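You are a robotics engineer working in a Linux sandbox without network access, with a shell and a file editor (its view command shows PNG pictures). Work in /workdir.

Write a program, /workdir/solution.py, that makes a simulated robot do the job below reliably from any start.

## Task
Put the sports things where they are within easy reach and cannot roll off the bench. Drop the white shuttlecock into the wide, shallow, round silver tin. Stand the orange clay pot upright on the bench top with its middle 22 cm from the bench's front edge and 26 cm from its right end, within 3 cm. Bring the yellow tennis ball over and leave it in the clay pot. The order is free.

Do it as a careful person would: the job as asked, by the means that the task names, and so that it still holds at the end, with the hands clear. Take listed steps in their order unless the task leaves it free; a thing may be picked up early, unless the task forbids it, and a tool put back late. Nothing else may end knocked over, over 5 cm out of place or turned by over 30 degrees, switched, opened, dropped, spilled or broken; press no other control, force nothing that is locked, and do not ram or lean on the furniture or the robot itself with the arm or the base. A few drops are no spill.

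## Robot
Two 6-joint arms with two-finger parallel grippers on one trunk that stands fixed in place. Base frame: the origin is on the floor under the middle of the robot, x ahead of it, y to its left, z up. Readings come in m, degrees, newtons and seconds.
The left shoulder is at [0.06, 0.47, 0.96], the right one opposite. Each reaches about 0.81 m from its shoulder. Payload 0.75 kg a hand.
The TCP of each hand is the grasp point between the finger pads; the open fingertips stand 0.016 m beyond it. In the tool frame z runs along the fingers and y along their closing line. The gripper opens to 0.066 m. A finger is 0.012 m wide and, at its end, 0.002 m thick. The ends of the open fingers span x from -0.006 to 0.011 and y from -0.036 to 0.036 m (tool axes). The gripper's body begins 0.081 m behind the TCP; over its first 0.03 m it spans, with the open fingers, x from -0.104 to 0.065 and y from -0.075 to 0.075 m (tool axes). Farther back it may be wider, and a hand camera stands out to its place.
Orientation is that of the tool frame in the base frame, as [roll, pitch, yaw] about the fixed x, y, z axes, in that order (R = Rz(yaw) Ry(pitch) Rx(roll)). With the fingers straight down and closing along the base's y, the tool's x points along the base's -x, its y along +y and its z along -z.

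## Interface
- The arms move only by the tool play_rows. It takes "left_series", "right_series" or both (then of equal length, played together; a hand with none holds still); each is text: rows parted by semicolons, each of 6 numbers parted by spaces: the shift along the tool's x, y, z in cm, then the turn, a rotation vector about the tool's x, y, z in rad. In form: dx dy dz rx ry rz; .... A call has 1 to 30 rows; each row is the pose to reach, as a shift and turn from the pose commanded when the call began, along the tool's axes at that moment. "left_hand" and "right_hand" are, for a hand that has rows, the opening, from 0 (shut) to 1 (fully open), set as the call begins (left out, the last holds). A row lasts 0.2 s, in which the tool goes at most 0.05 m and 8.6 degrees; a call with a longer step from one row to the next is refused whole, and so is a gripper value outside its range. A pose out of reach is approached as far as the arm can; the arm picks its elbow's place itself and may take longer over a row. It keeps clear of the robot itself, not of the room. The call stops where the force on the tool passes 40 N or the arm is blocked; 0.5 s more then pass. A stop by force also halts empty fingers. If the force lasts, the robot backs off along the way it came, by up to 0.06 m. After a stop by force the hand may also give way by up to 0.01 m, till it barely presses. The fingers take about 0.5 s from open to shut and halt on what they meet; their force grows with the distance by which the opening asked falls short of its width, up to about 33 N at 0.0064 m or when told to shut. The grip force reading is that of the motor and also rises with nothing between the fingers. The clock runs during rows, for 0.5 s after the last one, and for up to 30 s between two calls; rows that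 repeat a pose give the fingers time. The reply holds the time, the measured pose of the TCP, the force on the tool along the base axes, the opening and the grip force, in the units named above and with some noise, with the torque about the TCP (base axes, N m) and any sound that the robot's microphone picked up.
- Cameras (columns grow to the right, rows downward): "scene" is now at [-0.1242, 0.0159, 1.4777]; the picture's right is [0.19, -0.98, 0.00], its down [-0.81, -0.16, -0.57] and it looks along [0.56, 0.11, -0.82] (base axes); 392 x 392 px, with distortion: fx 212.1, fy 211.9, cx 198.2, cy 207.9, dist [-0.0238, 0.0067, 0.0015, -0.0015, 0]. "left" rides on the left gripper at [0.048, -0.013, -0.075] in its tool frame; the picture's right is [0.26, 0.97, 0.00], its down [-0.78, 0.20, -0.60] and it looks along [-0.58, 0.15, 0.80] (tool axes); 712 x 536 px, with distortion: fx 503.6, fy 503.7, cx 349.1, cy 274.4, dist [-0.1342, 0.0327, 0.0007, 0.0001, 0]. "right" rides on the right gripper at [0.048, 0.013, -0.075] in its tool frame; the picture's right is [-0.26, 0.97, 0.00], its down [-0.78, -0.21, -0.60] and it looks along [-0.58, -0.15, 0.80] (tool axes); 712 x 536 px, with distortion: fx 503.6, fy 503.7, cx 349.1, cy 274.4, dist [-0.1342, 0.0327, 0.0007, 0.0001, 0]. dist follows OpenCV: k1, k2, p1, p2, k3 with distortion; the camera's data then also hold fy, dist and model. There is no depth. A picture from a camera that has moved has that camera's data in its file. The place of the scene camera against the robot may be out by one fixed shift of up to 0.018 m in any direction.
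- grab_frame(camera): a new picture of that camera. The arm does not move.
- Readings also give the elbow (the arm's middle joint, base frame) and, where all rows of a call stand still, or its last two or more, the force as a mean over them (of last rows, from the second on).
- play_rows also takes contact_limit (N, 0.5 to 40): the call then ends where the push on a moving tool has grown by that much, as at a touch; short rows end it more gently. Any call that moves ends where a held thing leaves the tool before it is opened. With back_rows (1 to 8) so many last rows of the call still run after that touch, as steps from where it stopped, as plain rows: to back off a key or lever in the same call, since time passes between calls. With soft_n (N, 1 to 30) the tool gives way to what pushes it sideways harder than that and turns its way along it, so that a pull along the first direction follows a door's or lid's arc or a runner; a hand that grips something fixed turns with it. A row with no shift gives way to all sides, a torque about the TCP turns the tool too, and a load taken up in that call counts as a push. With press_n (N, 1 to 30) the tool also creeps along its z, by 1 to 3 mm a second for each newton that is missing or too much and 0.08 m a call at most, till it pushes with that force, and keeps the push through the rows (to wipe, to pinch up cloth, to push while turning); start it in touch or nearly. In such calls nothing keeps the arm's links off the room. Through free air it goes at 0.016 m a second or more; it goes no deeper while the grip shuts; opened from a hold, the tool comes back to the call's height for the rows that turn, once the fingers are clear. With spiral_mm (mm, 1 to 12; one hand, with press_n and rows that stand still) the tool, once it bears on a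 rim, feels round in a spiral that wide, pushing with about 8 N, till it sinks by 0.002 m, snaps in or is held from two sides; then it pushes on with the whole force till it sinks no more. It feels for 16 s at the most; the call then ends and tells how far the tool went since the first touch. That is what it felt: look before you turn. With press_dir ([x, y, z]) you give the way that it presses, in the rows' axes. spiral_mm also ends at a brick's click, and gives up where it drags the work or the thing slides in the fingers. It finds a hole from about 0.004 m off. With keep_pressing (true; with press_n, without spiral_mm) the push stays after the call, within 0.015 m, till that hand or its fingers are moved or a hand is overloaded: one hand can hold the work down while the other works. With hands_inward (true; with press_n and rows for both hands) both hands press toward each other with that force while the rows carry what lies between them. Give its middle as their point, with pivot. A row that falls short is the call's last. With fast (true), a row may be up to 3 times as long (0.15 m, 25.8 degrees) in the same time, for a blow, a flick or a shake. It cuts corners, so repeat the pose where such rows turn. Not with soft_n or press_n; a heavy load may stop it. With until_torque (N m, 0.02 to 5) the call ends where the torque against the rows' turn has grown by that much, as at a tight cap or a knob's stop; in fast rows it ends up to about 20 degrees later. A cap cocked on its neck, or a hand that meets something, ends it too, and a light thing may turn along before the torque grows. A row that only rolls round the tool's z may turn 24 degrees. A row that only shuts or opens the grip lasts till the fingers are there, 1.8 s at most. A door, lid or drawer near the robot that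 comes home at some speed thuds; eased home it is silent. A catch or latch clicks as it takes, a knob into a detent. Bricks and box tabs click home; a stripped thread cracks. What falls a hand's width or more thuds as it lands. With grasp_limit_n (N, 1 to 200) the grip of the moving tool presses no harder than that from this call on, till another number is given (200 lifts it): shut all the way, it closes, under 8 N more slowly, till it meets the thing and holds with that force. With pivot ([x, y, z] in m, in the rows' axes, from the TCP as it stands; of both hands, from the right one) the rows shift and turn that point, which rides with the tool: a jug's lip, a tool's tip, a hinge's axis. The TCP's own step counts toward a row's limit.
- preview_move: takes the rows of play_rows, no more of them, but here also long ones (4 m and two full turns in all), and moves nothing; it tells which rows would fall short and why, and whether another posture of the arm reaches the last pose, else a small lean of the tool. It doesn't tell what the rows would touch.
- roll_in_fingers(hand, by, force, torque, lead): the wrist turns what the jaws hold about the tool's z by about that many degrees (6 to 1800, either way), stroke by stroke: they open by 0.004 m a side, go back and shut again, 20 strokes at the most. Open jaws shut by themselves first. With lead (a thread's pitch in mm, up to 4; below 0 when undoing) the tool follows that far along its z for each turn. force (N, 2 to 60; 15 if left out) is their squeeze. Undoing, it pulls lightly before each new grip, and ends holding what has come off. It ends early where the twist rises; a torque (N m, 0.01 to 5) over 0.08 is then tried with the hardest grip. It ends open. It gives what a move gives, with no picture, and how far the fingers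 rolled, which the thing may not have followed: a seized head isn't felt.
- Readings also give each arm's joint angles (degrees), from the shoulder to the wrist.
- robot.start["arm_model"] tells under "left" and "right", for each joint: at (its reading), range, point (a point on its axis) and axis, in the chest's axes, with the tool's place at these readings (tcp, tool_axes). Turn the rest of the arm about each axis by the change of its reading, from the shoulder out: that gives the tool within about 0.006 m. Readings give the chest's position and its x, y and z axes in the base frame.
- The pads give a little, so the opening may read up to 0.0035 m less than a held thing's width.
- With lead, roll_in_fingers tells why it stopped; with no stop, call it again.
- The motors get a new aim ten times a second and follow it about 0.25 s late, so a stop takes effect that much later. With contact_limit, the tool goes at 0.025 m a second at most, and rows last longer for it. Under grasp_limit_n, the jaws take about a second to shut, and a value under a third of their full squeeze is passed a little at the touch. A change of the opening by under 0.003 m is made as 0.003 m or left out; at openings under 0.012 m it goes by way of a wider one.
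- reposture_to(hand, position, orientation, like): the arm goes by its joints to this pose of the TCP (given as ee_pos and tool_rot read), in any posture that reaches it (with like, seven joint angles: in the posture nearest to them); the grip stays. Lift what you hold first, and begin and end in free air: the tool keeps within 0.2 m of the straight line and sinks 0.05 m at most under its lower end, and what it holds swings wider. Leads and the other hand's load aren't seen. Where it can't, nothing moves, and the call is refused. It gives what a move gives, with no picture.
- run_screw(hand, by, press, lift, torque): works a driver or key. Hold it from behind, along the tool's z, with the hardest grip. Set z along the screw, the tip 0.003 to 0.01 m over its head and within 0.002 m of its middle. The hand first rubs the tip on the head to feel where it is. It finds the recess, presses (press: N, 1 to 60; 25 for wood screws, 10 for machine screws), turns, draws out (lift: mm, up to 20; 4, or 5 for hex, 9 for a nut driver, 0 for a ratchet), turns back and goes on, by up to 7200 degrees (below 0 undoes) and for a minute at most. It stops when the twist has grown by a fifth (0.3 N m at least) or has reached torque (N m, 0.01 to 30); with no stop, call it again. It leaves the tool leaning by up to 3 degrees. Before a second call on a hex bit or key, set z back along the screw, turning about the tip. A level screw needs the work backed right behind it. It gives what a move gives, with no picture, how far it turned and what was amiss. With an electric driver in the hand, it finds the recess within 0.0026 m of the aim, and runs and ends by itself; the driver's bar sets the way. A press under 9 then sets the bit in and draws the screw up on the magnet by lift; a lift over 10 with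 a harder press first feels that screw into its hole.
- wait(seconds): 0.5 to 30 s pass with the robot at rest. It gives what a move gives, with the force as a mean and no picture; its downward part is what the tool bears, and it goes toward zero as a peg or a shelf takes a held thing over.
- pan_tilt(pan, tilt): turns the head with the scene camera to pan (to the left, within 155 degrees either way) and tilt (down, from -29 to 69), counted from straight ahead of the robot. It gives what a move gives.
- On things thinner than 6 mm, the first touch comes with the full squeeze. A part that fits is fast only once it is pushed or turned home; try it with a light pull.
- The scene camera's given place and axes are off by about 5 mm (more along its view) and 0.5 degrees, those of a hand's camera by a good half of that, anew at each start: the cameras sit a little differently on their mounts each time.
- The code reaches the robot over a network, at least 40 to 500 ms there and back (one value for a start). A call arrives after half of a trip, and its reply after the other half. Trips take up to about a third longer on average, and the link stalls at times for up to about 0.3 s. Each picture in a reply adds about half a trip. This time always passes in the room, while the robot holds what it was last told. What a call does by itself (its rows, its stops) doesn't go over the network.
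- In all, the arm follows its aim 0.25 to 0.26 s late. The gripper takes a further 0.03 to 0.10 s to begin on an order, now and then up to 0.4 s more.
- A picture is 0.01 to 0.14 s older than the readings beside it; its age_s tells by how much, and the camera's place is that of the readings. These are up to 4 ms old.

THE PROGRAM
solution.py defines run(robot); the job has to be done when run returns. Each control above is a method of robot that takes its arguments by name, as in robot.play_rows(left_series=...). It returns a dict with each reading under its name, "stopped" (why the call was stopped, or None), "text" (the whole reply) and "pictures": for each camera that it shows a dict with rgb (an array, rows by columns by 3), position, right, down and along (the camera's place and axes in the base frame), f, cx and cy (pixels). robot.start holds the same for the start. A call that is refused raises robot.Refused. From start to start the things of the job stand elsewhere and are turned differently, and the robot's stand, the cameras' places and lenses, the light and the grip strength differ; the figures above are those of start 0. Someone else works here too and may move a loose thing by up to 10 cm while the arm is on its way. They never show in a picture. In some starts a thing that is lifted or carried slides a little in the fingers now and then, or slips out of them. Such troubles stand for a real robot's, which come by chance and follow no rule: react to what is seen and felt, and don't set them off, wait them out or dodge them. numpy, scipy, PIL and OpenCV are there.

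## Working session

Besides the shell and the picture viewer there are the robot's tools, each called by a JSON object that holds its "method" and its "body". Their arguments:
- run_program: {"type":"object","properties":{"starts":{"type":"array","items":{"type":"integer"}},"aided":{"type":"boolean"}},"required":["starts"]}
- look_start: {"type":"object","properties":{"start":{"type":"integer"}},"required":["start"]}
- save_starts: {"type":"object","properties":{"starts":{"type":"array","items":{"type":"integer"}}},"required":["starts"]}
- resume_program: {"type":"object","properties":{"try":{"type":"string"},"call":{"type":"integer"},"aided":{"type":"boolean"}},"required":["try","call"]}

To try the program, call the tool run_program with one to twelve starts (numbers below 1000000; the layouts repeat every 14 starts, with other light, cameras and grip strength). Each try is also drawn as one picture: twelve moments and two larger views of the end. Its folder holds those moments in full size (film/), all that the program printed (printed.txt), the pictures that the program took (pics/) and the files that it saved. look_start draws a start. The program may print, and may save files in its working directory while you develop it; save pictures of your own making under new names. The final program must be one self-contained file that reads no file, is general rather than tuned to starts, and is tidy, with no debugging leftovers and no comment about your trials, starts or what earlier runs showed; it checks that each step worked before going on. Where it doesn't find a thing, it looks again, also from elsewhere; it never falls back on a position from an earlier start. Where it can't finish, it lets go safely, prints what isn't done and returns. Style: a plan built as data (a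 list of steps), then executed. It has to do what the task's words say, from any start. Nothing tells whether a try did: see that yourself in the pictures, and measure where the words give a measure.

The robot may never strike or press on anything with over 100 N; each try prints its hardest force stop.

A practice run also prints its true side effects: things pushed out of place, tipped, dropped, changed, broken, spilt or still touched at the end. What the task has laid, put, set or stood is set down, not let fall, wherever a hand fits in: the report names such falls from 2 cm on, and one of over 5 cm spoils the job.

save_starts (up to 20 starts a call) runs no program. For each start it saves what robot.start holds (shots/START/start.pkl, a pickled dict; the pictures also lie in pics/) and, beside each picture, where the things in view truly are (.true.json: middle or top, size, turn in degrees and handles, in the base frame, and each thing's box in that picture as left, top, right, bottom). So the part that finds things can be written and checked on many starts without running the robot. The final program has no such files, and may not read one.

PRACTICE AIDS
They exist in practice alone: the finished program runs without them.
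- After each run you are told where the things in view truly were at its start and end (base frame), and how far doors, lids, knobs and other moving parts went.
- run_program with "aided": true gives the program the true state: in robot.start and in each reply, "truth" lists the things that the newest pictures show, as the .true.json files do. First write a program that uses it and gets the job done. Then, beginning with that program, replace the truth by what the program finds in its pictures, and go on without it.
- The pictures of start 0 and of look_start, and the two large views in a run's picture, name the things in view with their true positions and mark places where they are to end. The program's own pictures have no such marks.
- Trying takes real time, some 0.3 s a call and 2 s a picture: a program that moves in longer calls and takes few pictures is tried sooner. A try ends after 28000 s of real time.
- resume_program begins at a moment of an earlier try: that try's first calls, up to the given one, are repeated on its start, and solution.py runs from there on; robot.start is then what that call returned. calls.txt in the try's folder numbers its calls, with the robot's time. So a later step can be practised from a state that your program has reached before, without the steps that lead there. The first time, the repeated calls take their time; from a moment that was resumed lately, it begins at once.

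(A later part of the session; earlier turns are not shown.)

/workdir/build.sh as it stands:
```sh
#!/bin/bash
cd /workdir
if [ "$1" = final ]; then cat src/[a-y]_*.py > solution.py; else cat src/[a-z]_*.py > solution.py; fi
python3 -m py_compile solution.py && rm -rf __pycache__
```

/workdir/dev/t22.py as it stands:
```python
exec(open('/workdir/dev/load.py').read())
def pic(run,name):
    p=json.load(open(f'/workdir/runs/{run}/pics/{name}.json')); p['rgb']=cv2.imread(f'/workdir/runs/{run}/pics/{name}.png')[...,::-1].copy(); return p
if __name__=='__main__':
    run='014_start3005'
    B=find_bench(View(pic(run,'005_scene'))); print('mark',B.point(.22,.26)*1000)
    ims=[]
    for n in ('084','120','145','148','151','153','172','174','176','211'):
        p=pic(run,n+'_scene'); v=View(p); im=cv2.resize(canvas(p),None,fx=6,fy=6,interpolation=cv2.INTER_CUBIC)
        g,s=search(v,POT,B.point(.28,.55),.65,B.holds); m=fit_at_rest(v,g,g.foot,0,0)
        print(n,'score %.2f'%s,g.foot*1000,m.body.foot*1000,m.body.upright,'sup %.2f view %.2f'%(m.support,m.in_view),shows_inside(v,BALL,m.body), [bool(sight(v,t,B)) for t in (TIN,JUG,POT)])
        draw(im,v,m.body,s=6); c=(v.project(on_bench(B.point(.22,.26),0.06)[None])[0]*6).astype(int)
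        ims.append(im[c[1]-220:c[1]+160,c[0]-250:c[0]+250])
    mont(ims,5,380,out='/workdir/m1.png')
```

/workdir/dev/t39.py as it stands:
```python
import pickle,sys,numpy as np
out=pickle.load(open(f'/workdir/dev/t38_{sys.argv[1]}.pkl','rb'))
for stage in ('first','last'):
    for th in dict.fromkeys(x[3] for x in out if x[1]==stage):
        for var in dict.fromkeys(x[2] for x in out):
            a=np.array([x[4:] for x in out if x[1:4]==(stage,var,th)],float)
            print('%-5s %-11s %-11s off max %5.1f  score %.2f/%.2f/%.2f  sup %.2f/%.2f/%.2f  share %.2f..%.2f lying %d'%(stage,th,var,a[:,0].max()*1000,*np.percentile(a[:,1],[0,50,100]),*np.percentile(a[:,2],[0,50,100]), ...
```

{"method": "run_program", "body": {"starts": [7003,7008], "aided": true}}

```text
start 7003: the program ran to its end; ended at 260 s after 149 calls; force stops 0; side effects: none; picture: runs/036_start7003/film.png
truly, at the start (base frame, m): shuttlecock middle [0.317, 0.15, 0.902], turned 18.0 degrees; chain bath tin middle [0.537, 0.112, 0.89], turned -119.0 degrees; clay pot middle [0.491, -0.316, 0.907], turned -93.0 degrees; parts bench top top [0.43, 0.3, 0.86], turned -90.0 degrees; tennis ball middle [0.374, 0.007, 0.893], turned 20.0 degrees; wax tin middle [0.29, 0.44, 0.873], turned -90.0 degrees; empty soda can middle [0.31, 0.65, 0.921], turned -90.0 degrees; wax pad middle [0.288, 0.575, 0.874]; shop rag middle [0.47, 0.301, 0.861], its own corners [[0.339, 0.335, 0.861], [0.34, 0.333, 0.863], [0.575, 0.38, 0.863], [0.575, 0.382, 0.861]], 52% lying open; steel mending plate middle [0.6, 0.5, 0.863], turned -90.0 degrees; oil measuring jug middle [0.54, -0.042, 0.925], turned -90.0 degrees; parts scale tare button middle [0.444, 0.725, 0.879], slid to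 -0.0 (shut 0.0, open 0.002); M12 washer drawer middle [0.77, 0.497, 1.151], slid to 0.0 (shut 0.0, open 0.115); 26 mm bearing drawer middle [0.77, 0.497, 1.083], slid to 0.0 (shut 0.0, open 0.115); M14 washer drawer middle [0.77, 0.403, 1.151], slid to 0.0 (shut 0.0, open 0.115); 28 mm bearing drawer middle [0.77, 0.403, 1.083], slid to 0.0 (shut 0.0, open 0.115)
truly, at the end (base frame, m): shuttlecock middle [0.544, 0.118, 0.906], turned 29.0 degrees; chain bath tin middle [0.537, 0.112, 0.89], turned -119.0 degrees; clay pot middle [0.413, -0.133, 0.907], turned -74.0 degrees; parts bench top top [0.43, 0.3, 0.86], turned -90.0 degrees; tennis ball middle [0.413, -0.132, 0.898], turned 52.0 degrees; empty soda can middle [0.31, 0.65, 0.921], turned -90.0 degrees; wax pad middle [0.288, 0.575, 0.874]; wax tin middle [0.29, 0.44, 0.873], turned -90.0 degrees; empty soda can middle [0.31, 0.75, 0.921], turned -90.0 degrees
truly, parts that move: parts scale tare button slides from 0 (shut) to 2 (open) mm: -0 at the start, -0 to -0 on the way, -0 at the end; M12 washer drawer slides from 0 (shut) to 115 (open) mm: 0 at the start, 0 to 0 on the way, 0 at the end; 26 mm bearing drawer slides from 0 (shut) to 115 (open) mm: 0 at the start, 0 to 0 on the way, 0 at the end; M14 washer drawer slides from 0 (shut) to 115 (open) mm: 0 at the start, 0 to 0 on the way, 0 at the end; 28 mm bearing drawer slides from 0 (shut) to 115 (open) mm: 0 at the start, 0 to 0 on the way, 0 at the end; angles drawer slides from 0 (shut) to 408 (open) mm: 0 at the start, 0 to 0 on the way, 0 at the end; M10 x 40 drawer slides from 0 (shut) to 115 (open) mm: 0 at the start, 0 to 0 on the way, 0 at the end; M8 x 40 drawer slides from 0 (shut) to 115 (open) mm: 0 at the start, 0 to 0 on the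 way, 0 at the end
All done.

start 7008: the program ran to its end; ended at 374 s after 189 calls; force stops 0; side effects: none; picture: runs/036_start7008/film.png
truly, at the start (base frame, m): shuttlecock middle [0.26, 0.186, 0.902], turned 55.0 degrees; chain bath tin middle [0.543, 0.17, 0.89], turned 96.0 degrees; clay pot middle [0.46, -0.238, 0.907], turned 91.0 degrees; parts bench top top [0.43, 0.35, 0.86], turned -90.0 degrees; tennis ball middle [0.411, 0.147, 0.893], turned 85.0 degrees; oil measuring jug middle [0.519, -0.02, 0.925], turned -90.0 degrees; shop rag middle [0.47, 0.351, 0.861], its own corners [[0.339, 0.385, 0.861], [0.34, 0.383, 0.863], [0.575, 0.43, 0.863], [0.575, 0.432, 0.861]], 52% lying open
truly, at the end (base frame, m): shuttlecock middle [0.55, 0.179, 0.906], turned 70.0 degrees; chain bath tin middle [0.543, 0.17, 0.89], turned 96.0 degrees; clay pot middle [0.4, -0.096, 0.907], turned 132.0 degrees; parts bench top top [0.43, 0.35, 0.86], turned -90.0 degrees; tennis ball middle [0.4, -0.098, 0.898], turned 85.0 degrees; empty soda can middle [0.31, 0.7, 0.921], turned -90.0 degrees; wax pad middle [0.288, 0.625, 0.874]; wax tin middle [0.29, 0.49, 0.873], turned -90.0 degrees; shop rag middle [0.47, 0.351, 0.861], its own corners [[0.339, 0.385, 0.861], [0.34, 0.383, 0.863], [0.575, 0.43, 0.863], [0.575, 0.432, 0.861]], 52% lying open
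truly, parts that move: drill press chuck guard turns from 0 (shut) to 100 (open) degrees: 0 at the start, 0 to 0 on the way, 0 at the end; M12 x 50 drawer slides from 0 (shut) to 115 (open) mm: 0 at the start, 0 to 0 on the way, 0 at the end; M10 x 40 drawer slides from 0 (shut) to 115 (open) mm: 0 at the start, 0 to 0 on the way, 0 at the end; M12 x 40 drawer slides from 0 (shut) to 115 (open) mm: 0 at the start, 0 to 0 on the way, 0 at the end; M8 x 40 drawer slides from 0 (shut) to 115 (open) mm: 0 at the start, 0 to 0 on the way, 0 at the end; M6 x 40 drawer slides from 0 (shut) to 115 (open) mm: 0 at the start, 0 to 0 on the way, 0 at the end; angles drawer slides from 0 (shut) to 408 (open) mm: 0 at the start, 0 to 0 on the way, 0 at the end; knobs drawer slides from 0 (shut) to 408 (open) mm: 0 at the start, 0 to 0 on the way, 0 at the end
Setback: the shuttlecock is not where the hand came to take it
All done.
```

```bash
cd /workdir && ./build.sh final && rm -rf src_v9 && cp -r src src_v9 && cp solution.py solution_v9_final.py && md5sum solution.py && wc -l solution.py && grep -c -i -E "prelude|_Spy|truth|pickle|open\(" solution.py; OMP_NUM_THREADS=1 OPENBLAS_NUM_THREADS=1 timeout 560 python3 dev/t38.py v9 && python3 dev/t39.py v9 | grep -E "bench|shuttle|ball"
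```

```text
aafef1da1f3c408be63235a2576f41cd  solution.py
1130 solution.py
0
first bench       as is       off max   0.0  score 0.00/0.00/0.00  sup 0.00/0.00/0.00  share 0.00..0.00 lying 24
first bench       bright warm off max  16.1  score 0.00/0.00/0.00  sup 0.00/0.00/0.00  share 0.00..0.00 lying 24
first bench       brightest   off max   7.1  score 0.00/0.00/0.00  sup 0.00/0.00/0.00  share 0.00..0.00 lying 24
first bench       bright cool off max   6.7  score 0.00/0.00/0.00  sup 0.00/0.00/0.00  share 0.00..0.00 lying 24
first bench       dark warm   off max   1.3  score 0.00/0.00/0.00  sup 0.00/0.00/0.00  share 0.00..0.00 lying 24
first bench       dark cool   off max   0.8  score 0.00/0.00/0.00  sup 0.00/0.00/0.00  share 0.00..0.00 lying 24
first shuttlecock as is       off max   0.0  score 0.63/0.77/0.78  sup 0.89/1.00/1.00  share 0.00..0.03 lying 0
first shuttlecock bright warm off max   2.7  score 0.66/0.73/0.77  sup 0.88/1.00/1.00  share -1.00..0.15 lying 0
first shuttlecock brightest   off max   3.3  score 0.67/0.77/0.79  sup 0.88/1.00/1.00  share 0.02..0.11 lying 0
first shuttlecock bright cool off max   1.6  score 0.74/0.77/0.78  sup 0.94/1.00/1.00  share 0.00..0.06 lying 0
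first shuttlecock dark warm   off max   1.3  score 0.29/0.75/0.77  sup 0.90/1.00/1.00  share 0.00..0.01 lying 0
first shuttlecock dark cool   off max   0.5  score 0.40/0.76/0.78  sup 0.90/1.00/1.00  share 0.00..0.02 lying 0
first tennis ball as is       off max   0.0  score 0.73/0.76/0.79  sup 0.99/1.00/1.00  share 0.00..0.00 lying 0
first tennis ball bright warm off max   2.8  score 0.68/0.77/0.78  sup 0.98/1.00/1.00  share 0.00..0.00 lying 0
first tennis ball brightest   off max   1.5  score 0.67/0.75/0.77  sup 0.95/1.00/1.00  share 0.00..0.00 lying 0
first tennis ball bright cool off max   2.2  score 0.73/0.77/0.79  sup 0.79/1.00/1.00  share 0.00..0.00 lying 0
first tennis ball dark warm   off max   0.3  score 0.72/0.76/0.78  sup 0.99/1.00/1.00  share 0.00..0.00 lying 0
first tennis ball dark cool   off max   0.4  score 0.73/0.77/0.79  sup 0.99/1.00/1.00  share 0.00..0.00 lying 0
last  shuttlecock as is       off max   0.0  score 0.29/0.33/0.36  sup 0.00/0.56/0.70  share 0.24..0.36 lying 11
last  shuttlecock bright warm off max 507.5  score 0.30/0.34/0.39  sup 0.00/0.58/0.86  share 0.26..0.40 lying 13
last  shuttlecock brightest   off max 510.9  score 0.32/0.39/0.47  sup 0.00/0.00/0.72  share 0.29..0.40 lying 11
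last  shuttlecock bright cool off max 375.5  score 0.32/0.34/0.37  sup 0.00/0.55/0.71  share 0.25..0.36 lying 13
last  shuttlecock dark warm   off max 378.6  score 0.22/0.29/0.36  sup 0.00/0.00/0.65  share 0.20..0.32 lying 4
last  shuttlecock dark cool   off max 395.8  score 0.30/0.33/0.35  sup 0.00/0.00/0.71  share 0.22..0.34 lying 6
last  tennis ball as is       off max   0.0  score 0.00/0.08/0.33  sup 0.00/0.90/1.00  share 0.13..0.18 lying 0
last  tennis ball bright warm off max 1051.1  score 0.58/0.59/0.61  sup 0.60/0.70/0.80  share 0.17..0.22 lying 0
last  tennis ball brightest   off max 1051.9  score 0.58/0.59/0.61  sup 0.64/0.69/0.78  share 0.18..0.22 lying 0
last  tennis ball bright cool off max 1048.9  score 0.15/0.60/0.65  sup 0.70/0.75/0.86  share 0.14..0.19 lying 0
last  tennis ball dark warm   off max   2.7  score 0.00/0.08/0.33  sup 0.00/0.90/0.99  share 0.12..0.17 lying 0
last  tennis ball dark cool   off max   2.8  score 0.00/0.08/0.33  sup 0.00/0.90/1.00  share 0.13..0.18 lying 0
```

{"method": "run_program", "body": {"starts": [7003]}}

```text
start 7003: the program ran to its end; ended at 309 s after 185 calls; force stops 0; side effects: none; picture: runs/037_start7003/film.png
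truly, at the start (base frame, m): shuttlecock middle [0.317, 0.15, 0.902], turned 18.0 degrees; chain bath tin middle [0.537, 0.112, 0.89], turned -119.0 degrees; clay pot middle [0.491, -0.316, 0.907], turned -93.0 degrees; parts bench top top [0.43, 0.3, 0.86], turned -90.0 degrees; tennis ball middle [0.374, 0.007, 0.893], turned 20.0 degrees; wax tin middle [0.29, 0.44, 0.873], turned -90.0 degrees; empty soda can middle [0.31, 0.65, 0.921], turned -90.0 degrees; wax pad middle [0.288, 0.575, 0.874]; shop rag middle [0.47, 0.301, 0.861], its own corners [[0.339, 0.335, 0.861], [0.34, 0.333, 0.863], [0.575, 0.38, 0.863], [0.575, 0.382, 0.861]], 52% lying open; steel mending plate middle [0.6, 0.5, 0.863], turned -90.0 degrees; oil measuring jug middle [0.54, -0.042, 0.925], turned -90.0 degrees; parts scale tare button middle [0.444, 0.725, 0.879], slid to -0.0 (shut 0.0, open 0.002); M12 washer drawer middle [0.77, 0.497, 1.151], slid to 0.0 (shut 0.0, open 0.115); 26 mm bearing drawer middle [0.77, 0.497, 1.083], slid to 0.0 (shut 0.0, open 0.115); M14 washer drawer middle [0.77, 0.403, 1.151], slid to 0.0 (shut 0.0, open 0.115); 28 mm bearing drawer middle [0.77, 0.403, 1.083], slid to 0.0 (shut 0.0, open 0.115)
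truly, at the end (base frame, m): shuttlecock middle [0.541, 0.116, 0.906], turned 36.0 degrees; chain bath tin middle [0.537, 0.112, 0.89], turned -119.0 degrees; clay pot middle [0.413, -0.143, 0.907], turned -83.0 degrees; parts bench top top [0.43, 0.3, 0.86], turned -90.0 degrees; tennis ball middle [0.412, -0.144, 0.898], turned -13.0 degrees; empty soda can middle [0.31, 0.65, 0.921], turned -90.0 degrees; wax pad middle [0.288, 0.575, 0.874]; wax tin middle [0.29, 0.44, 0.873], turned -90.0 degrees; empty soda can middle [0.31, 0.75, 0.921], turned -90.0 degrees
truly, parts that move: parts scale tare button slides from 0 (shut) to 2 (open) mm: -0 at the start, -0 to -0 on the way, -0 at the end; M12 washer drawer slides from 0 (shut) to 115 (open) mm: 0 at the start, 0 to 0 on the way, 0 at the end; 26 mm bearing drawer slides from 0 (shut) to 115 (open) mm: 0 at the start, 0 to 0 on the way, 0 at the end; M14 washer drawer slides from 0 (shut) to 115 (open) mm: 0 at the start, 0 to 0 on the way, 0 at the end; 28 mm bearing drawer slides from 0 (shut) to 115 (open) mm: 0 at the start, 0 to 0 on the way, 0 at the end; angles drawer slides from 0 (shut) to 408 (open) mm: 0 at the start, 0 to 0 on the way, 0 at the end; M12 x 16 drawer slides from 0 (shut) to 115 (open) mm: 0 at the start, 0 to 0 on the way, 0 at the end; M12 x 20 drawer slides from 0 (shut) to 115 (open) mm: 0 at the start, 0 to 0 on the way, 0 at the end
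Setback: the clay pot has been moved
All done.
```

{"method": "run_program", "body": {"starts": [8000,8001,8002,8003,8004,8005,8006,8007,8008,8009,8010,8011]}}

```text
start 8000: the program ran to its end; ended at 181 s after 115 calls; force stops 0; side effects: none; picture: runs/038_start8000/film.png
truly, at the start (base frame, m): shuttlecock middle [0.32, 0.081, 0.902], turned 114.0 degrees; chain bath tin middle [0.547, 0.177, 0.89], turned -179.0 degrees; clay pot middle [0.459, -0.175, 0.907], turned -125.0 degrees; parts bench top top [0.43, 0.35, 0.86], turned -90.0 degrees; tennis ball middle [0.44, 0.029, 0.893], turned -85.0 degrees; oil measuring jug middle [0.54, 0.016, 0.925], turned -90.0 degrees; shop rag middle [0.47, 0.351, 0.861], its own corners [[0.339, 0.385, 0.861], [0.34, 0.383, 0.863], [0.575, 0.43, 0.863], [0.575, 0.432, 0.861]], 52% lying open
truly, at the end (base frame, m): shuttlecock middle [0.549, 0.177, 0.906], turned 140.0 degrees; chain bath tin middle [0.547, 0.177, 0.89], turned -179.0 degrees; clay pot middle [0.413, -0.092, 0.907], turned -118.0 degrees; parts bench top top [0.43, 0.35, 0.86], turned -90.0 degrees; tennis ball middle [0.414, -0.091, 0.898], turned -30.0 degrees; empty soda can middle [0.31, 0.7, 0.921], turned -90.0 degrees; wax pad middle [0.288, 0.625, 0.874]; wax tin middle [0.29, 0.49, 0.873], turned -90.0 degrees; empty soda can middle [0.31, 0.8, 0.921], turned -90.0 degrees; shop rag middle [0.47, 0.351, 0.861], its own corners [[0.339, 0.385, 0.861], [0.34, 0.383, 0.863], [0.575, 0.43, 0.863], [0.575, 0.432, 0.861]], 52% lying open; drill press chuck guard middle [0.395, -0.807, 1.208], turned to 0.0 degrees (shut 0.0, open 100.0)
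truly, parts that move: drill press chuck guard turns from 0 (shut) to 100 (open) degrees: 0 at the start, 0 to 0 on the way, 0 at the end; angles drawer slides from 0 (shut) to 408 (open) mm: 0 at the start, 0 to 0 on the way, 0 at the end; M12 x 20 drawer slides from 0 (shut) to 115 (open) mm: 0 at the start, 0 to 0 on the way, 0 at the end; M12 x 25 drawer slides from 0 (shut) to 115 (open) mm: 0 at the start, 0 to 0 on the way, 0 at the end; M12 x 16 drawer slides from 0 (shut) to 115 (open) mm: 0 at the start, 0 to 0 on the way, 0 at the end; M10 x 20 drawer slides from 0 (shut) to 115 (open) mm: 0 at the start, 0 to 0 on the way, 0 at the end; M10 x 25 drawer slides from 0 (shut) to 115 (open) mm: 0 at the start, 0 to 0 on the way, 0 at the end; M10 x 16 drawer slides from 0 (shut) to 115 (open) mm: 0 at the start, 0 to 0 on the way, 0 at the end
All done.

start 8001: the program ran to its end; ended at 211 s after 116 calls; force stops 0; side effects: none; picture: runs/038_start8001/film.png
truly, at the start (base frame, m): shuttlecock middle [0.34, 0.142, 0.902], turned -101.0 degrees; chain bath tin middle [0.505, 0.12, 0.89], turned 29.0 degrees; clay pot middle [0.519, -0.211, 0.907], turned -81.0 degrees; parts bench top top [0.43, 0.3, 0.86], turned -90.0 degrees; tennis ball middle [0.355, -0.022, 0.893], turned -1.0 degrees; wax tin middle [0.29, 0.44, 0.873], turned -90.0 degrees; empty soda can middle [0.31, 0.65, 0.921], turned -90.0 degrees; wax pad middle [0.288, 0.575, 0.874]; shop rag middle [0.47, 0.301, 0.861], its own corners [[0.339, 0.335, 0.861], [0.34, 0.333, 0.863], [0.575, 0.38, 0.863], [0.575, 0.382, 0.861]], 52% lying open; steel mending plate middle [0.6, 0.5, 0.863], turned -90.0 degrees; oil measuring jug middle [0.54, -0.049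, 0.925], turned -90.0 degrees; empty soda can middle [0.31, 0.75, 0.921], turned -90.0 degrees; parts scale tare button middle [0.444, 0.725, 0.879], slid to -0.0 (shut 0.0, open 0.002); M12 washer drawer middle [0.77, 0.498, 1.151], slid to 0.0 (shut 0.0, open 0.115); 26 mm bearing drawer middle [0.77, 0.498, 1.083], slid to 0.0 (shut 0.0, open 0.115); M14 washer drawer middle [0.77, 0.404, 1.151], slid to 0.0 (shut 0.0, open 0.115)
truly, at the end (base frame, m): shuttlecock middle [0.508, 0.127, 0.906], turned -89.0 degrees; chain bath tin middle [0.505, 0.12, 0.89], turned 29.0 degrees; clay pot middle [0.412, -0.145, 0.907], turned -67.0 degrees; parts bench top top [0.43, 0.3, 0.86], turned -90.0 degrees; tennis ball middle [0.412, -0.144, 0.898], turned -30.0 degrees; empty soda can middle [0.31, 0.65, 0.921], turned -90.0 degrees; wax pad middle [0.288, 0.575, 0.874]; wax tin middle [0.29, 0.44, 0.873], turned -90.0 degrees; empty soda can middle [0.31, 0.75, 0.921], turned -90.0 degrees
truly, parts that move: parts scale tare button slides from 0 (shut) to 2 (open) mm: -0 at the start, -0 to -0 on the way, -0 at the end; M12 washer drawer slides from 0 (shut) to 115 (open) mm: 0 at the start, 0 to 0 on the way, 0 at the end; 26 mm bearing drawer slides from 0 (shut) to 115 (open) mm: 0 at the start, 0 to 0 on the way, 0 at the end; M14 washer drawer slides from 0 (shut) to 115 (open) mm: 0 at the start, 0 to 0 on the way, 0 at the end; angles drawer slides from 0 (shut) to 408 (open) mm: 0 at the start, 0 to 0 on the way, 0 at the end; M12 x 16 drawer slides from 0 (shut) to 115 (open) mm: 0 at the start, 0 to 0 on the way, 0 at the end; M12 x 20 drawer slides from 0 (shut) to 115 (open) mm: 0 at the start, 0 to 0 on the way, 0 at the end; M10 x 16 drawer slides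 from 0 (shut) to 115 (open) mm: 0 at the start, 0 to 0 on the way, 0 at the end
All done.

start 8002: the program ran to its end; ended at 220 s after 128 calls; force stops 0; side effects: none; picture: runs/038_start8002/film.png
truly, at the start (base frame, m): shuttlecock middle [0.26, 0.186, 0.902], turned 55.0 degrees; chain bath tin middle [0.543, 0.17, 0.89], turned 96.0 degrees; clay pot middle [0.46, -0.238, 0.907], turned 91.0 degrees; parts bench top top [0.43, 0.35, 0.86], turned -90.0 degrees; tennis ball middle [0.411, 0.147, 0.893], turned 85.0 degrees; oil measuring jug middle [0.519, -0.02, 0.925], turned -90.0 degrees; shop rag middle [0.47, 0.351, 0.861], its own corners [[0.339, 0.385, 0.861], [0.34, 0.383, 0.863], [0.575, 0.43, 0.863], [0.575, 0.432, 0.861]], 52% lying open
truly, at the end (base frame, m): shuttlecock middle [0.542, 0.171, 0.906], turned 83.0 degrees; chain bath tin middle [0.543, 0.17, 0.89], turned 96.0 degrees; clay pot middle [0.414, -0.089, 0.907], turned 104.0 degrees; parts bench top top [0.43, 0.35, 0.86], turned -90.0 degrees; tennis ball middle [0.414, -0.091, 0.898], turned 81.0 degrees; empty soda can middle [0.31, 0.7, 0.921], turned -90.0 degrees; wax pad middle [0.288, 0.625, 0.874]; wax tin middle [0.29, 0.49, 0.873], turned -90.0 degrees; shop rag middle [0.47, 0.351, 0.861], its own corners [[0.339, 0.385, 0.861], [0.34, 0.383, 0.863], [0.575, 0.43, 0.863], [0.575, 0.432, 0.861]], 52% lying open
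truly, parts that move: angles drawer slides from 0 (shut) to 408 (open) mm: 0 at the start, 0 to 0 on the way, 0 at the end; M12 x 20 drawer slides from 0 (shut) to 115 (open) mm: 0 at the start, 0 to 0 on the way, 0 at the end; M12 x 16 drawer slides from 0 (shut) to 115 (open) mm: 0 at the start, 0 to 0 on the way, 0 at the end; M12 x 25 drawer slides from 0 (shut) to 115 (open) mm: 0 at the start, 0 to 0 on the way, 0 at the end; M10 x 20 drawer slides from 0 (shut) to 115 (open) mm: 0 at the start, 0 to 0 on the way, 0 at the end; M10 x 16 drawer slides from 0 (shut) to 115 (open) mm: 0 at the start, 0 to 0 on the way, 0 at the end; M10 x 25 drawer slides from 0 (shut) to 115 (open) mm: 0 at the start, 0 to 0 on the way, 0 at the end; M8 x 20 drawer slides from 0 (shut) to 115 (open) mm: 0 at the start, 0 to 0 on the way, 0 at the end
Setback: the shuttlecock is not where the hand came to take it
All done.

start 8003: the program ran to its end; ended at 184 s after 122 calls; force stops 0; side effects: none; picture: runs/038_start8003/film.png
truly, at the start (base frame, m): shuttlecock middle [0.417, 0.211, 0.902], turned 47.0 degrees; chain bath tin middle [0.555, 0.165, 0.89], turned -3.0 degrees; clay pot middle [0.615, -0.215, 0.907], turned -49.0 degrees; parts bench top top [0.43, 0.35, 0.86], turned -90.0 degrees; tennis ball middle [0.395, 0.102, 0.893], turned 1.0 degrees; oil measuring jug middle [0.54, 0.003, 0.925], turned -90.0 degrees; shop rag middle [0.47, 0.351, 0.861], its own corners [[0.339, 0.385, 0.861], [0.34, 0.383, 0.863], [0.575, 0.43, 0.863], [0.575, 0.432, 0.861]], 52% lying open
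truly, at the end (base frame, m): shuttlecock middle [0.56, 0.166, 0.906], turned 48.0 degrees; chain bath tin middle [0.555, 0.165, 0.89], turned -3.0 degrees; clay pot middle [0.408, -0.092, 0.907], turned -28.0 degrees; parts bench top top [0.43, 0.35, 0.86], turned -90.0 degrees; tennis ball middle [0.406, -0.092, 0.898], turned -21.0 degrees; empty soda can middle [0.31, 0.7, 0.921], turned -90.0 degrees; wax pad middle [0.288, 0.625, 0.874]; wax tin middle [0.29, 0.49, 0.873], turned -90.0 degrees; shop rag middle [0.47, 0.351, 0.861], its own corners [[0.339, 0.385, 0.861], [0.34, 0.383, 0.863], [0.575, 0.43, 0.863], [0.575, 0.432, 0.861]], 52% lying open
truly, parts that move: knobs drawer slides from 0 (shut) to 408 (open) mm: 0 at the start, 0 to 0 on the way, 0 at the end; angles drawer slides from 0 (shut) to 408 (open) mm: 0 at the start, 0 to 0 on the way, 0 at the end; M12 x 16 drawer slides from 0 (shut) to 115 (open) mm: 0 at the start, 0 to 0 on the way, 0 at the end; 32 mm bearing drawer slides from 0 (shut) to 115 (open) mm: 0 at the start, 0 to 0 on the way, 0 at the end; M10 x 16 drawer slides from 0 (shut) to 115 (open) mm: 0 at the start, 0 to 0 on the way, 0 at the end; M12 x 20 drawer slides from 0 (shut) to 115 (open) mm: 0 at the start, 0 to 0 on the way, 0 at the end; M10 x 20 drawer slides from 0 (shut) to 115 (open) mm: 0 at the start, 0 to 0 on the way, 0 at the end; M12 x 25 drawer slides from 0 (shut) to 115 (open) mm: 0 at the start, 0 to 0 on the way, 0 at the end
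All done.

start 8004: the program ran to its end; ended at 195 s after 125 calls; force stops 0; side effects: none; picture: runs/038_start8004/film.png
truly, at the start (base frame, m): shuttlecock middle [0.296, 0.258, 0.902], turned -150.0 degrees; chain bath tin middle [0.549, 0.19, 0.89], turned -90.0 degrees; clay pot middle [0.618, -0.191, 0.907], turned 166.0 degrees; parts bench top top [0.43, 0.4, 0.86], turned -90.0 degrees; tennis ball middle [0.358, 0.117, 0.893], turned 141.0 degrees; oil measuring jug middle [0.569, 0.03, 0.925], turned -90.0 degrees
truly, at the end (base frame, m): shuttlecock middle [0.561, 0.189, 0.906], turned -140.0 degrees; chain bath tin middle [0.549, 0.19, 0.89], turned -90.0 degrees; clay pot middle [0.404, -0.034, 0.907], turned -178.0 degrees; parts bench top top [0.43, 0.4, 0.86], turned -90.0 degrees; tennis ball middle [0.403, -0.033, 0.898], turned 155.0 degrees; wax tin middle [0.29, 0.54, 0.873], turned -90.0 degrees; wax pad middle [0.288, 0.675, 0.874]; empty soda can middle [0.31, 0.75, 0.921], turned -90.0 degrees; empty soda can middle [0.31, 0.85, 0.921], turned -90.0 degrees; shop rag middle [0.47, 0.401, 0.861], its own corners [[0.339, 0.435, 0.861], [0.34, 0.433, 0.863], [0.575, 0.48, 0.863], [0.575, 0.482, 0.861]], 52% lying open; drill press chuck middle [0.46, -0.75, 1.135], turned to 0.0 degrees (shut 0.0, open 360.0)
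truly, parts that move: angles drawer slides from 0 (shut) to 408 (open) mm: 0 at the start, 0 to 0 on the way, 0 at the end; M12 x 16 drawer slides from 0 (shut) to 115 (open) mm: 0 at the start, 0 to 0 on the way, 0 at the end; M12 x 20 drawer slides from 0 (shut) to 115 (open) mm: 0 at the start, 0 to 0 on the way, 0 at the end; M10 x 16 drawer slides from 0 (shut) to 115 (open) mm: 0 at the start, 0 to 0 on the way, 0 at the end; M10 x 20 drawer slides from 0 (shut) to 115 (open) mm: 0 at the start, 0 to 0 on the way, 0 at the end; M12 x 25 drawer slides from 0 (shut) to 115 (open) mm: 0 at the start, 0 to 0 on the way, 0 at the end; 32 mm bearing drawer slides from 0 (shut) to 115 (open) mm: 0 at the start, 0 to 0 on the way, 0 at the end; M10 x 25 drawer slides from 0 (shut) to 115 (open) mm: 0 at the start, 0 to 0 on the way, 0 at the end
Setback: the tennis ball is not where the head saw it
All done.

start 8005: the program ran to its end; ended at 224 s after 115 calls; force stops 0; side effects: none; picture: runs/038_start8005/film.png
truly, at the start (base frame, m): shuttlecock middle [0.393, 0.105, 0.902], turned 148.0 degrees; chain bath tin middle [0.52, 0.116, 0.89], turned -90.0 degrees; clay pot middle [0.617, -0.253, 0.907], turned -50.0 degrees; parts bench top top [0.43, 0.3, 0.86], turned -90.0 degrees; tennis ball middle [0.422, -0.007, 0.893], turned -91.0 degrees; oil measuring jug middle [0.54, -0.044, 0.925], turned -90.0 degrees; shop rag middle [0.47, 0.301, 0.861], its own corners [[0.339, 0.335, 0.861], [0.34, 0.333, 0.863], [0.575, 0.38, 0.863], [0.575, 0.382, 0.861]], 52% lying open
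truly, at the end (base frame, m): shuttlecock middle [0.529, 0.119, 0.906], turned 155.0 degrees; chain bath tin middle [0.52, 0.116, 0.89], turned -90.0 degrees; clay pot middle [0.394, -0.142, 0.907], turned -33.0 degrees; parts bench top top [0.43, 0.3, 0.86], turned -90.0 degrees; tennis ball middle [0.393, -0.142, 0.898], turned -83.0 degrees; empty soda can middle [0.31, 0.65, 0.921], turned -90.0 degrees; wax pad middle [0.288, 0.575, 0.874]; wax tin middle [0.29, 0.44, 0.873], turned -90.0 degrees
truly, parts that move: angles drawer slides from 0 (shut) to 408 (open) mm: 0 at the start, 0 to 0 on the way, 0 at the end; M12 x 16 drawer slides from 0 (shut) to 115 (open) mm: 0 at the start, 0 to 0 on the way, 0 at the end; M12 x 20 drawer slides from 0 (shut) to 115 (open) mm: 0 at the start, 0 to 0 on the way, 0 at the end; M10 x 16 drawer slides from 0 (shut) to 115 (open) mm: 0 at the start, 0 to 0 on the way, 0 at the end; M10 x 20 drawer slides from 0 (shut) to 115 (open) mm: 0 at the start, 0 to 0 on the way, 0 at the end; M12 x 25 drawer slides from 0 (shut) to 115 (open) mm: 0 at the start, 0 to 0 on the way, 0 at the end; M10 x 25 drawer slides from 0 (shut) to 115 (open) mm: 0 at the start, 0 to 0 on the way, 0 at the end; M8 x 20 drawer slides from 0 (shut) to 115 (open) mm: 0 at the start, 0 to 0 on the way, 0 at the end
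All done.

start 8006: the program ran to its end; ended at 193 s after 128 calls; force stops 0; side effects: none; picture: runs/038_start8006/film.png
truly, at the start (base frame, m): shuttlecock middle [0.386, 0.212, 0.902], turned -28.0 degrees; chain bath tin middle [0.557, 0.206, 0.89], turned 0.0 degrees; clay pot middle [0.511, -0.175, 0.907], turned -91.0 degrees; parts bench top top [0.43, 0.4, 0.86], turned -90.0 degrees; tennis ball middle [0.28, 0.105, 0.893], turned -20.0 degrees; oil measuring jug middle [0.54, 0.064, 0.925], turned -90.0 degrees; shop rag middle [0.47, 0.401, 0.861], its own corners [[0.339, 0.435, 0.861], [0.34, 0.433, 0.863], [0.575, 0.48, 0.863], [0.575, 0.482, 0.861]], 52% lying open
truly, at the end (base frame, m): shuttlecock middle [0.564, 0.206, 0.906], turned -18.0 degrees; chain bath tin middle [0.557, 0.206, 0.89], turned 0.0 degrees; clay pot middle [0.405, -0.042, 0.907], turned -72.0 degrees; parts bench top top [0.43, 0.4, 0.86], turned -90.0 degrees; tennis ball middle [0.405, -0.041, 0.898], turned -38.0 degrees; wax tin middle [0.29, 0.54, 0.873], turned -90.0 degrees; wax pad middle [0.288, 0.675, 0.874]; shop rag middle [0.47, 0.401, 0.861], its own corners [[0.339, 0.435, 0.861], [0.34, 0.433, 0.863], [0.575, 0.48, 0.863], [0.575, 0.482, 0.861]], 52% lying open
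truly, parts that move: angles drawer slides from 0 (shut) to 408 (open) mm: 0 at the start, 0 to 0 on the way, 0 at the end; M12 x 16 drawer slides from 0 (shut) to 115 (open) mm: 0 at the start, 0 to 0 on the way, 0 at the end; M12 x 20 drawer slides from 0 (shut) to 115 (open) mm: 0 at the start, 0 to 0 on the way, 0 at the end; M10 x 16 drawer slides from 0 (shut) to 115 (open) mm: 0 at the start, 0 to 0 on the way, 0 at the end; M10 x 20 drawer slides from 0 (shut) to 115 (open) mm: 0 at the start, 0 to 0 on the way, 0 at the end; M12 x 25 drawer slides from 0 (shut) to 115 (open) mm: 0 at the start, 0 to 0 on the way, 0 at the end; M10 x 25 drawer slides from 0 (shut) to 115 (open) mm: 0 at the start, 0 to 0 on the way, 0 at the end; M8 x 20 drawer slides from 0 (shut) to 115 (open) mm: 0 at the start, 0 to 0 on the way, 0 at the end
Setback: the clay pot is not where the hand came to take it
All done.

start 8007: the program ran to its end; ended at 195 s after 114 calls; force stops 0; side effects: none; picture: runs/038_start8007/film.png
truly, at the start (base frame, m): shuttlecock middle [0.335, 0.114, 0.902], turned -49.0 degrees; chain bath tin middle [0.483, 0.182, 0.89], turned 91.0 degrees; clay pot middle [0.609, -0.183, 0.907], turned 142.0 degrees; parts bench top top [0.43, 0.35, 0.86], turned -90.0 degrees; tennis ball middle [0.462, 0.048, 0.893], turned 43.0 degrees; oil measuring jug middle [0.566, -0.02, 0.925], turned -90.0 degrees; shop rag middle [0.47, 0.351, 0.861], its own corners [[0.339, 0.385, 0.861], [0.34, 0.383, 0.863], [0.575, 0.43, 0.863], [0.575, 0.432, 0.861]], 52% lying open
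truly, at the end (base frame, m): shuttlecock middle [0.491, 0.181, 0.906], turned -38.0 degrees; chain bath tin middle [0.483, 0.182, 0.89], turned 91.0 degrees; clay pot middle [0.413, -0.101, 0.907], turned 159.0 degrees; parts bench top top [0.43, 0.35, 0.86], turned -90.0 degrees; tennis ball middle [0.412, -0.102, 0.898], turned 35.0 degrees; empty soda can middle [0.31, 0.7, 0.921], turned -90.0 degrees; wax tin middle [0.29, 0.49, 0.873], turned -90.0 degrees; wax pad middle [0.288, 0.625, 0.874]; empty soda can middle [0.31, 0.8, 0.921], turned -90.0 degrees; shop rag middle [0.47, 0.351, 0.861], its own corners [[0.339, 0.385, 0.861], [0.34, 0.383, 0.863], [0.575, 0.43, 0.863], [0.575, 0.432, 0.861]], 52% lying open
truly, parts that move: drill press chuck guard turns from 0 (shut) to 100 (open) degrees: 0 at the start, 0 to 0 on the way, 0 at the end; angles drawer slides from 0 (shut) to 408 (open) mm: 0 at the start, 0 to 0 on the way, 0 at the end; M12 x 20 drawer slides from 0 (shut) to 115 (open) mm: 0 at the start, 0 to 0 on the way, 0 at the end; M12 x 16 drawer slides from 0 (shut) to 115 (open) mm: 0 at the start, 0 to 0 on the way, 0 at the end; M10 x 20 drawer slides from 0 (shut) to 115 (open) mm: 0 at the start, 0 to 0 on the way, 0 at the end; M12 x 25 drawer slides from 0 (shut) to 115 (open) mm: 0 at the start, 0 to 0 on the way, 0 at the end; M10 x 16 drawer slides from 0 (shut) to 115 (open) mm: 0 at the start, 0 to 0 on the way, 0 at the end; M10 x 25 drawer slides from 0 (shut) to 115 (open) mm: 0 at the start, 0 to 0 on the way, 0 at the end
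All done.

start 8008: the program ran to its end; ended at 180 s after 120 calls; force stops 0; side effects: none; picture: runs/038_start8008/film.png
truly, at the start (base frame, m): shuttlecock middle [0.287, 0.352, 0.902], turned -88.0 degrees; chain bath tin middle [0.461, 0.232, 0.89], turned -81.0 degrees; clay pot middle [0.567, -0.125, 0.907], turned -60.0 degrees; parts bench top top [0.43, 0.4, 0.86], turned -90.0 degrees; tennis ball middle [0.374, 0.1, 0.893], turned 85.0 degrees; oil measuring jug middle [0.54, 0.062, 0.925], turned -90.0 degrees; shop rag middle [0.47, 0.401, 0.861], its own corners [[0.339, 0.435, 0.861], [0.34, 0.433, 0.863], [0.575, 0.48, 0.863], [0.575, 0.482, 0.861]], 52% lying open; angles drawer middle [0.416, 0.03, 0.723], slid to 0.0 (shut 0.0, open 0.408)
truly, at the end (base frame, m): shuttlecock middle [0.463, 0.231, 0.906], turned -93.0 degrees; chain bath tin middle [0.461, 0.232, 0.89], turned -81.0 degrees; clay pot middle [0.406, -0.042, 0.907], turned -42.0 degrees; parts bench top top [0.43, 0.4, 0.86], turned -90.0 degrees; tennis ball middle [0.407, -0.041, 0.898], turned 108.0 degrees; wax tin middle [0.29, 0.54, 0.873], turned -90.0 degrees; wax pad middle [0.288, 0.675, 0.874]; empty soda can middle [0.31, 0.75, 0.921], turned -90.0 degrees; drill press chuck guard middle [0.395, -0.757, 1.208], turned to 0.0 degrees (shut 0.0, open 100.0); shop rag middle [0.47, 0.401, 0.861], its own corners [[0.339, 0.435, 0.861], [0.34, 0.433, 0.863], [0.575, 0.48, 0.863], [0.575, 0.482, 0.861]], 52% lying open; drill press chuck middle [0.46, -0.75, 1.135], turned to 0.0 degrees (shut 0.0, open 360.0)
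truly, parts that move: angles drawer slides from 0 (shut) to 408 (open) mm: 0 at the start, 0 to 0 on the way, 0 at the end; knobs drawer slides from 0 (shut) to 408 (open) mm: 0 at the start, 0 to 0 on the way, 0 at the end; M12 x 16 drawer slides from 0 (shut) to 115 (open) mm: 0 at the start, 0 to 0 on the way, 0 at the end; M10 x 16 drawer slides from 0 (shut) to 115 (open) mm: 0 at the start, 0 to 0 on the way, 0 at the end; 32 mm bearing drawer slides from 0 (shut) to 115 (open) mm: 0 at the start, 0 to 0 on the way, 0 at the end; M12 x 20 drawer slides from 0 (shut) to 115 (open) mm: 0 at the start, 0 to 0 on the way, 0 at the end; M10 x 20 drawer slides from 0 (shut) to 115 (open) mm: 0 at the start, 0 to 0 on the way, 0 at the end; M8 x 16 drawer slides from 0 (shut) to 115 (open) mm: 0 at the start, 0 to 0 on the way, 0 at the end
All done.

start 8009: the program ran to its end; ended at 220 s after 126 calls; force stops 0; side effects: none; picture: runs/038_start8009/film.png
truly, at the start (base frame, m): shuttlecock middle [0.303, 0.165, 0.902], turned -111.0 degrees; chain bath tin middle [0.523, 0.162, 0.89], turned 124.0 degrees; clay pot middle [0.56, -0.148, 0.907], turned 0.0 degrees; parts bench top top [0.43, 0.35, 0.86], turned -90.0 degrees; tennis ball middle [0.303, -0.002, 0.893], turned -6.0 degrees; oil measuring jug middle [0.523, -0.02, 0.925], turned -90.0 degrees; shop rag middle [0.47, 0.351, 0.861], its own corners [[0.339, 0.385, 0.861], [0.34, 0.383, 0.863], [0.575, 0.43, 0.863], [0.575, 0.432, 0.861]], 52% lying open
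truly, at the end (base frame, m): shuttlecock middle [0.526, 0.16, 0.906], turned -92.0 degrees; chain bath tin middle [0.523, 0.162, 0.89], turned 124.0 degrees; clay pot middle [0.416, -0.088, 0.907], turned 16.0 degrees; parts bench top top [0.43, 0.35, 0.86], turned -90.0 degrees; tennis ball middle [0.414, -0.089, 0.898], turned 43.0 degrees; empty soda can middle [0.31, 0.7, 0.921], turned -90.0 degrees; wax tin middle [0.29, 0.49, 0.873], turned -90.0 degrees; wax pad middle [0.288, 0.625, 0.874]; shop rag middle [0.47, 0.351, 0.861], its own corners [[0.339, 0.385, 0.861], [0.34, 0.383, 0.863], [0.575, 0.43, 0.863], [0.575, 0.432, 0.861]], 52% lying open
truly, parts that move: angles drawer slides from 0 (shut) to 408 (open) mm: 0 at the start, 0 to 0 on the way, 0 at the end; M12 x 16 drawer slides from 0 (shut) to 115 (open) mm: 0 at the start, 0 to 0 on the way, 0 at the end; M12 x 20 drawer slides from 0 (shut) to 115 (open) mm: 0 at the start, 0 to 0 on the way, 0 at the end; M10 x 16 drawer slides from 0 (shut) to 115 (open) mm: 0 at the start, 0 to 0 on the way, 0 at the end; M10 x 20 drawer slides from 0 (shut) to 115 (open) mm: 0 at the start, 0 to 0 on the way, 0 at the end; M12 x 25 drawer slides from 0 (shut) to 115 (open) mm: 0 at the start, 0 to 0 on the way, 0 at the end; M10 x 25 drawer slides from 0 (shut) to 115 (open) mm: 0 at the start, 0 to 0 on the way, 0 at the end; M8 x 16 drawer slides from 0 (shut) to 115 (open) mm: 0 at the start, 0 to 0 on the way, 0 at the end
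Setback: the clay pot is not where the hand came to take it
All done.

start 8010: the program ran to its end; ended at 270 s after 164 calls; force stops 0; side effects: none; picture: runs/038_start8010/film.png
truly, at the start (base frame, m): shuttlecock middle [0.421, 0.158, 0.902], turned -71.0 degrees; chain bath tin middle [0.549, 0.13, 0.89], turned 88.0 degrees; clay pot middle [0.553, -0.257, 0.907], turned 172.0 degrees; parts bench top top [0.43, 0.3, 0.86], turned -90.0 degrees; tennis ball middle [0.341, 0.056, 0.893], turned -94.0 degrees; oil measuring jug middle [0.54, -0.049, 0.925], turned -90.0 degrees; shop rag middle [0.47, 0.301, 0.861], its own corners [[0.339, 0.335, 0.861], [0.34, 0.333, 0.863], [0.575, 0.38, 0.863], [0.575, 0.382, 0.861]], 52% lying open; angles drawer middle [0.416, -0.07, 0.723], slid to 0.0 (shut 0.0, open 0.408); wax tin middle [0.29, 0.44, 0.873], turned -90.0 degrees
truly, at the end (base frame, m): shuttlecock middle [0.54, 0.126, 0.882], turned 24.0 degrees; chain bath tin middle [0.545, 0.129, 0.89], turned 87.0 degrees; clay pot middle [0.405, -0.141, 0.907], turned -159.0 degrees; parts bench top top [0.43, 0.3, 0.86], turned -90.0 degrees; tennis ball middle [0.405, -0.141, 0.898], turned -118.0 degrees; empty soda can middle [0.31, 0.65, 0.921], turned -90.0 degrees; wax pad middle [0.288, 0.575, 0.874]; wax tin middle [0.29, 0.44, 0.873], turned -90.0 degrees; empty soda can middle [0.31, 0.75, 0.921], turned -90.0 degrees
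truly, parts that move: angles drawer slides from 0 (shut) to 408 (open) mm: 0 at the start, 0 to 0 on the way, 0 at the end; knobs drawer slides from 0 (shut) to 408 (open) mm: 0 at the start, 0 to 0 on the way, 0 at the end; M12 x 16 drawer slides from 0 (shut) to 115 (open) mm: 0 at the start, 0 to 0 on the way, 0 at the end; 32 mm bearing drawer slides from 0 (shut) to 115 (open) mm: 0 at the start, 0 to 0 on the way, 0 at the end; M10 x 16 drawer slides from 0 (shut) to 115 (open) mm: 0 at the start, 0 to 0 on the way, 0 at the end; M12 x 20 drawer slides from 0 (shut) to 115 (open) mm: 0 at the start, 0 to 0 on the way, 0 at the end; M10 x 20 drawer slides from 0 (shut) to 115 (open) mm: 0 at the start, 0 to 0 on the way, 0 at the end; M8 x 16 drawer slides from 0 (shut) to 115 (open) mm: 0 at the start, 0 to 0 on the way, 0 at the end
Setback: the shuttlecock slipped out of the fingers
Setback: the shuttlecock slipped out of the fingers
All done.

start 8011: the program ran to its end; ended at 248 s after 152 calls; force stops 0; side effects: none; picture: runs/038_start8011/film.png
truly, at the start (base frame, m): shuttlecock middle [0.317, 0.15, 0.902], turned 18.0 degrees; chain bath tin middle [0.537, 0.112, 0.89], turned -119.0 degrees; clay pot middle [0.491, -0.316, 0.907], turned -93.0 degrees; parts bench top top [0.43, 0.3, 0.86], turned -90.0 degrees; tennis ball middle [0.374, 0.007, 0.893], turned 20.0 degrees; oil measuring jug middle [0.54, -0.042, 0.925], turned -90.0 degrees; shop rag middle [0.47, 0.301, 0.861], its own corners [[0.339, 0.335, 0.861], [0.34, 0.333, 0.863], [0.575, 0.38, 0.863], [0.575, 0.382, 0.861]], 52% lying open; angles drawer middle [0.416, -0.07, 0.723], slid to 0.0 (shut 0.0, open 0.408); wax tin middle [0.29, 0.44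, 0.873], turned -90.0 degrees
truly, at the end (base frame, m): shuttlecock middle [0.539, 0.115, 0.906], turned 31.0 degrees; chain bath tin middle [0.537, 0.112, 0.89], turned -119.0 degrees; clay pot middle [0.411, -0.136, 0.907], turned -87.0 degrees; parts bench top top [0.43, 0.3, 0.86], turned -90.0 degrees; tennis ball middle [0.41, -0.136, 0.898], turned -12.0 degrees; empty soda can middle [0.31, 0.65, 0.921], turned -90.0 degrees; wax pad middle [0.288, 0.575, 0.874]; wax tin middle [0.29, 0.44, 0.873], turned -90.0 degrees; empty soda can middle [0.31, 0.75, 0.921], turned -90.0 degrees
truly, parts that move: angles drawer slides from 0 (shut) to 408 (open) mm: 0 at the start, 0 to 0 on the way, 0 at the end; M12 x 16 drawer slides from 0 (shut) to 115 (open) mm: 0 at the start, 0 to 0 on the way, 0 at the end; M12 x 20 drawer slides from 0 (shut) to 115 (open) mm: 0 at the start, 0 to 0 on the way, 0 at the end; M10 x 16 drawer slides from 0 (shut) to 115 (open) mm: 0 at the start, 0 to 0 on the way, 0 at the end; M10 x 20 drawer slides from 0 (shut) to 115 (open) mm: 0 at the start, 0 to 0 on the way, 0 at the end; M12 x 25 drawer slides from 0 (shut) to 115 (open) mm: 0 at the start, 0 to 0 on the way, 0 at the end; 32 mm bearing drawer slides from 0 (shut) to 115 (open) mm: 0 at the start, 0 to 0 on the way, 0 at the end; M10 x 25 drawer slides from 0 (shut) to 115 (open) mm: 0 at the start, 0 to 0 on the way, 0 at the end
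Setback: the clay pot has been moved
All done.
```

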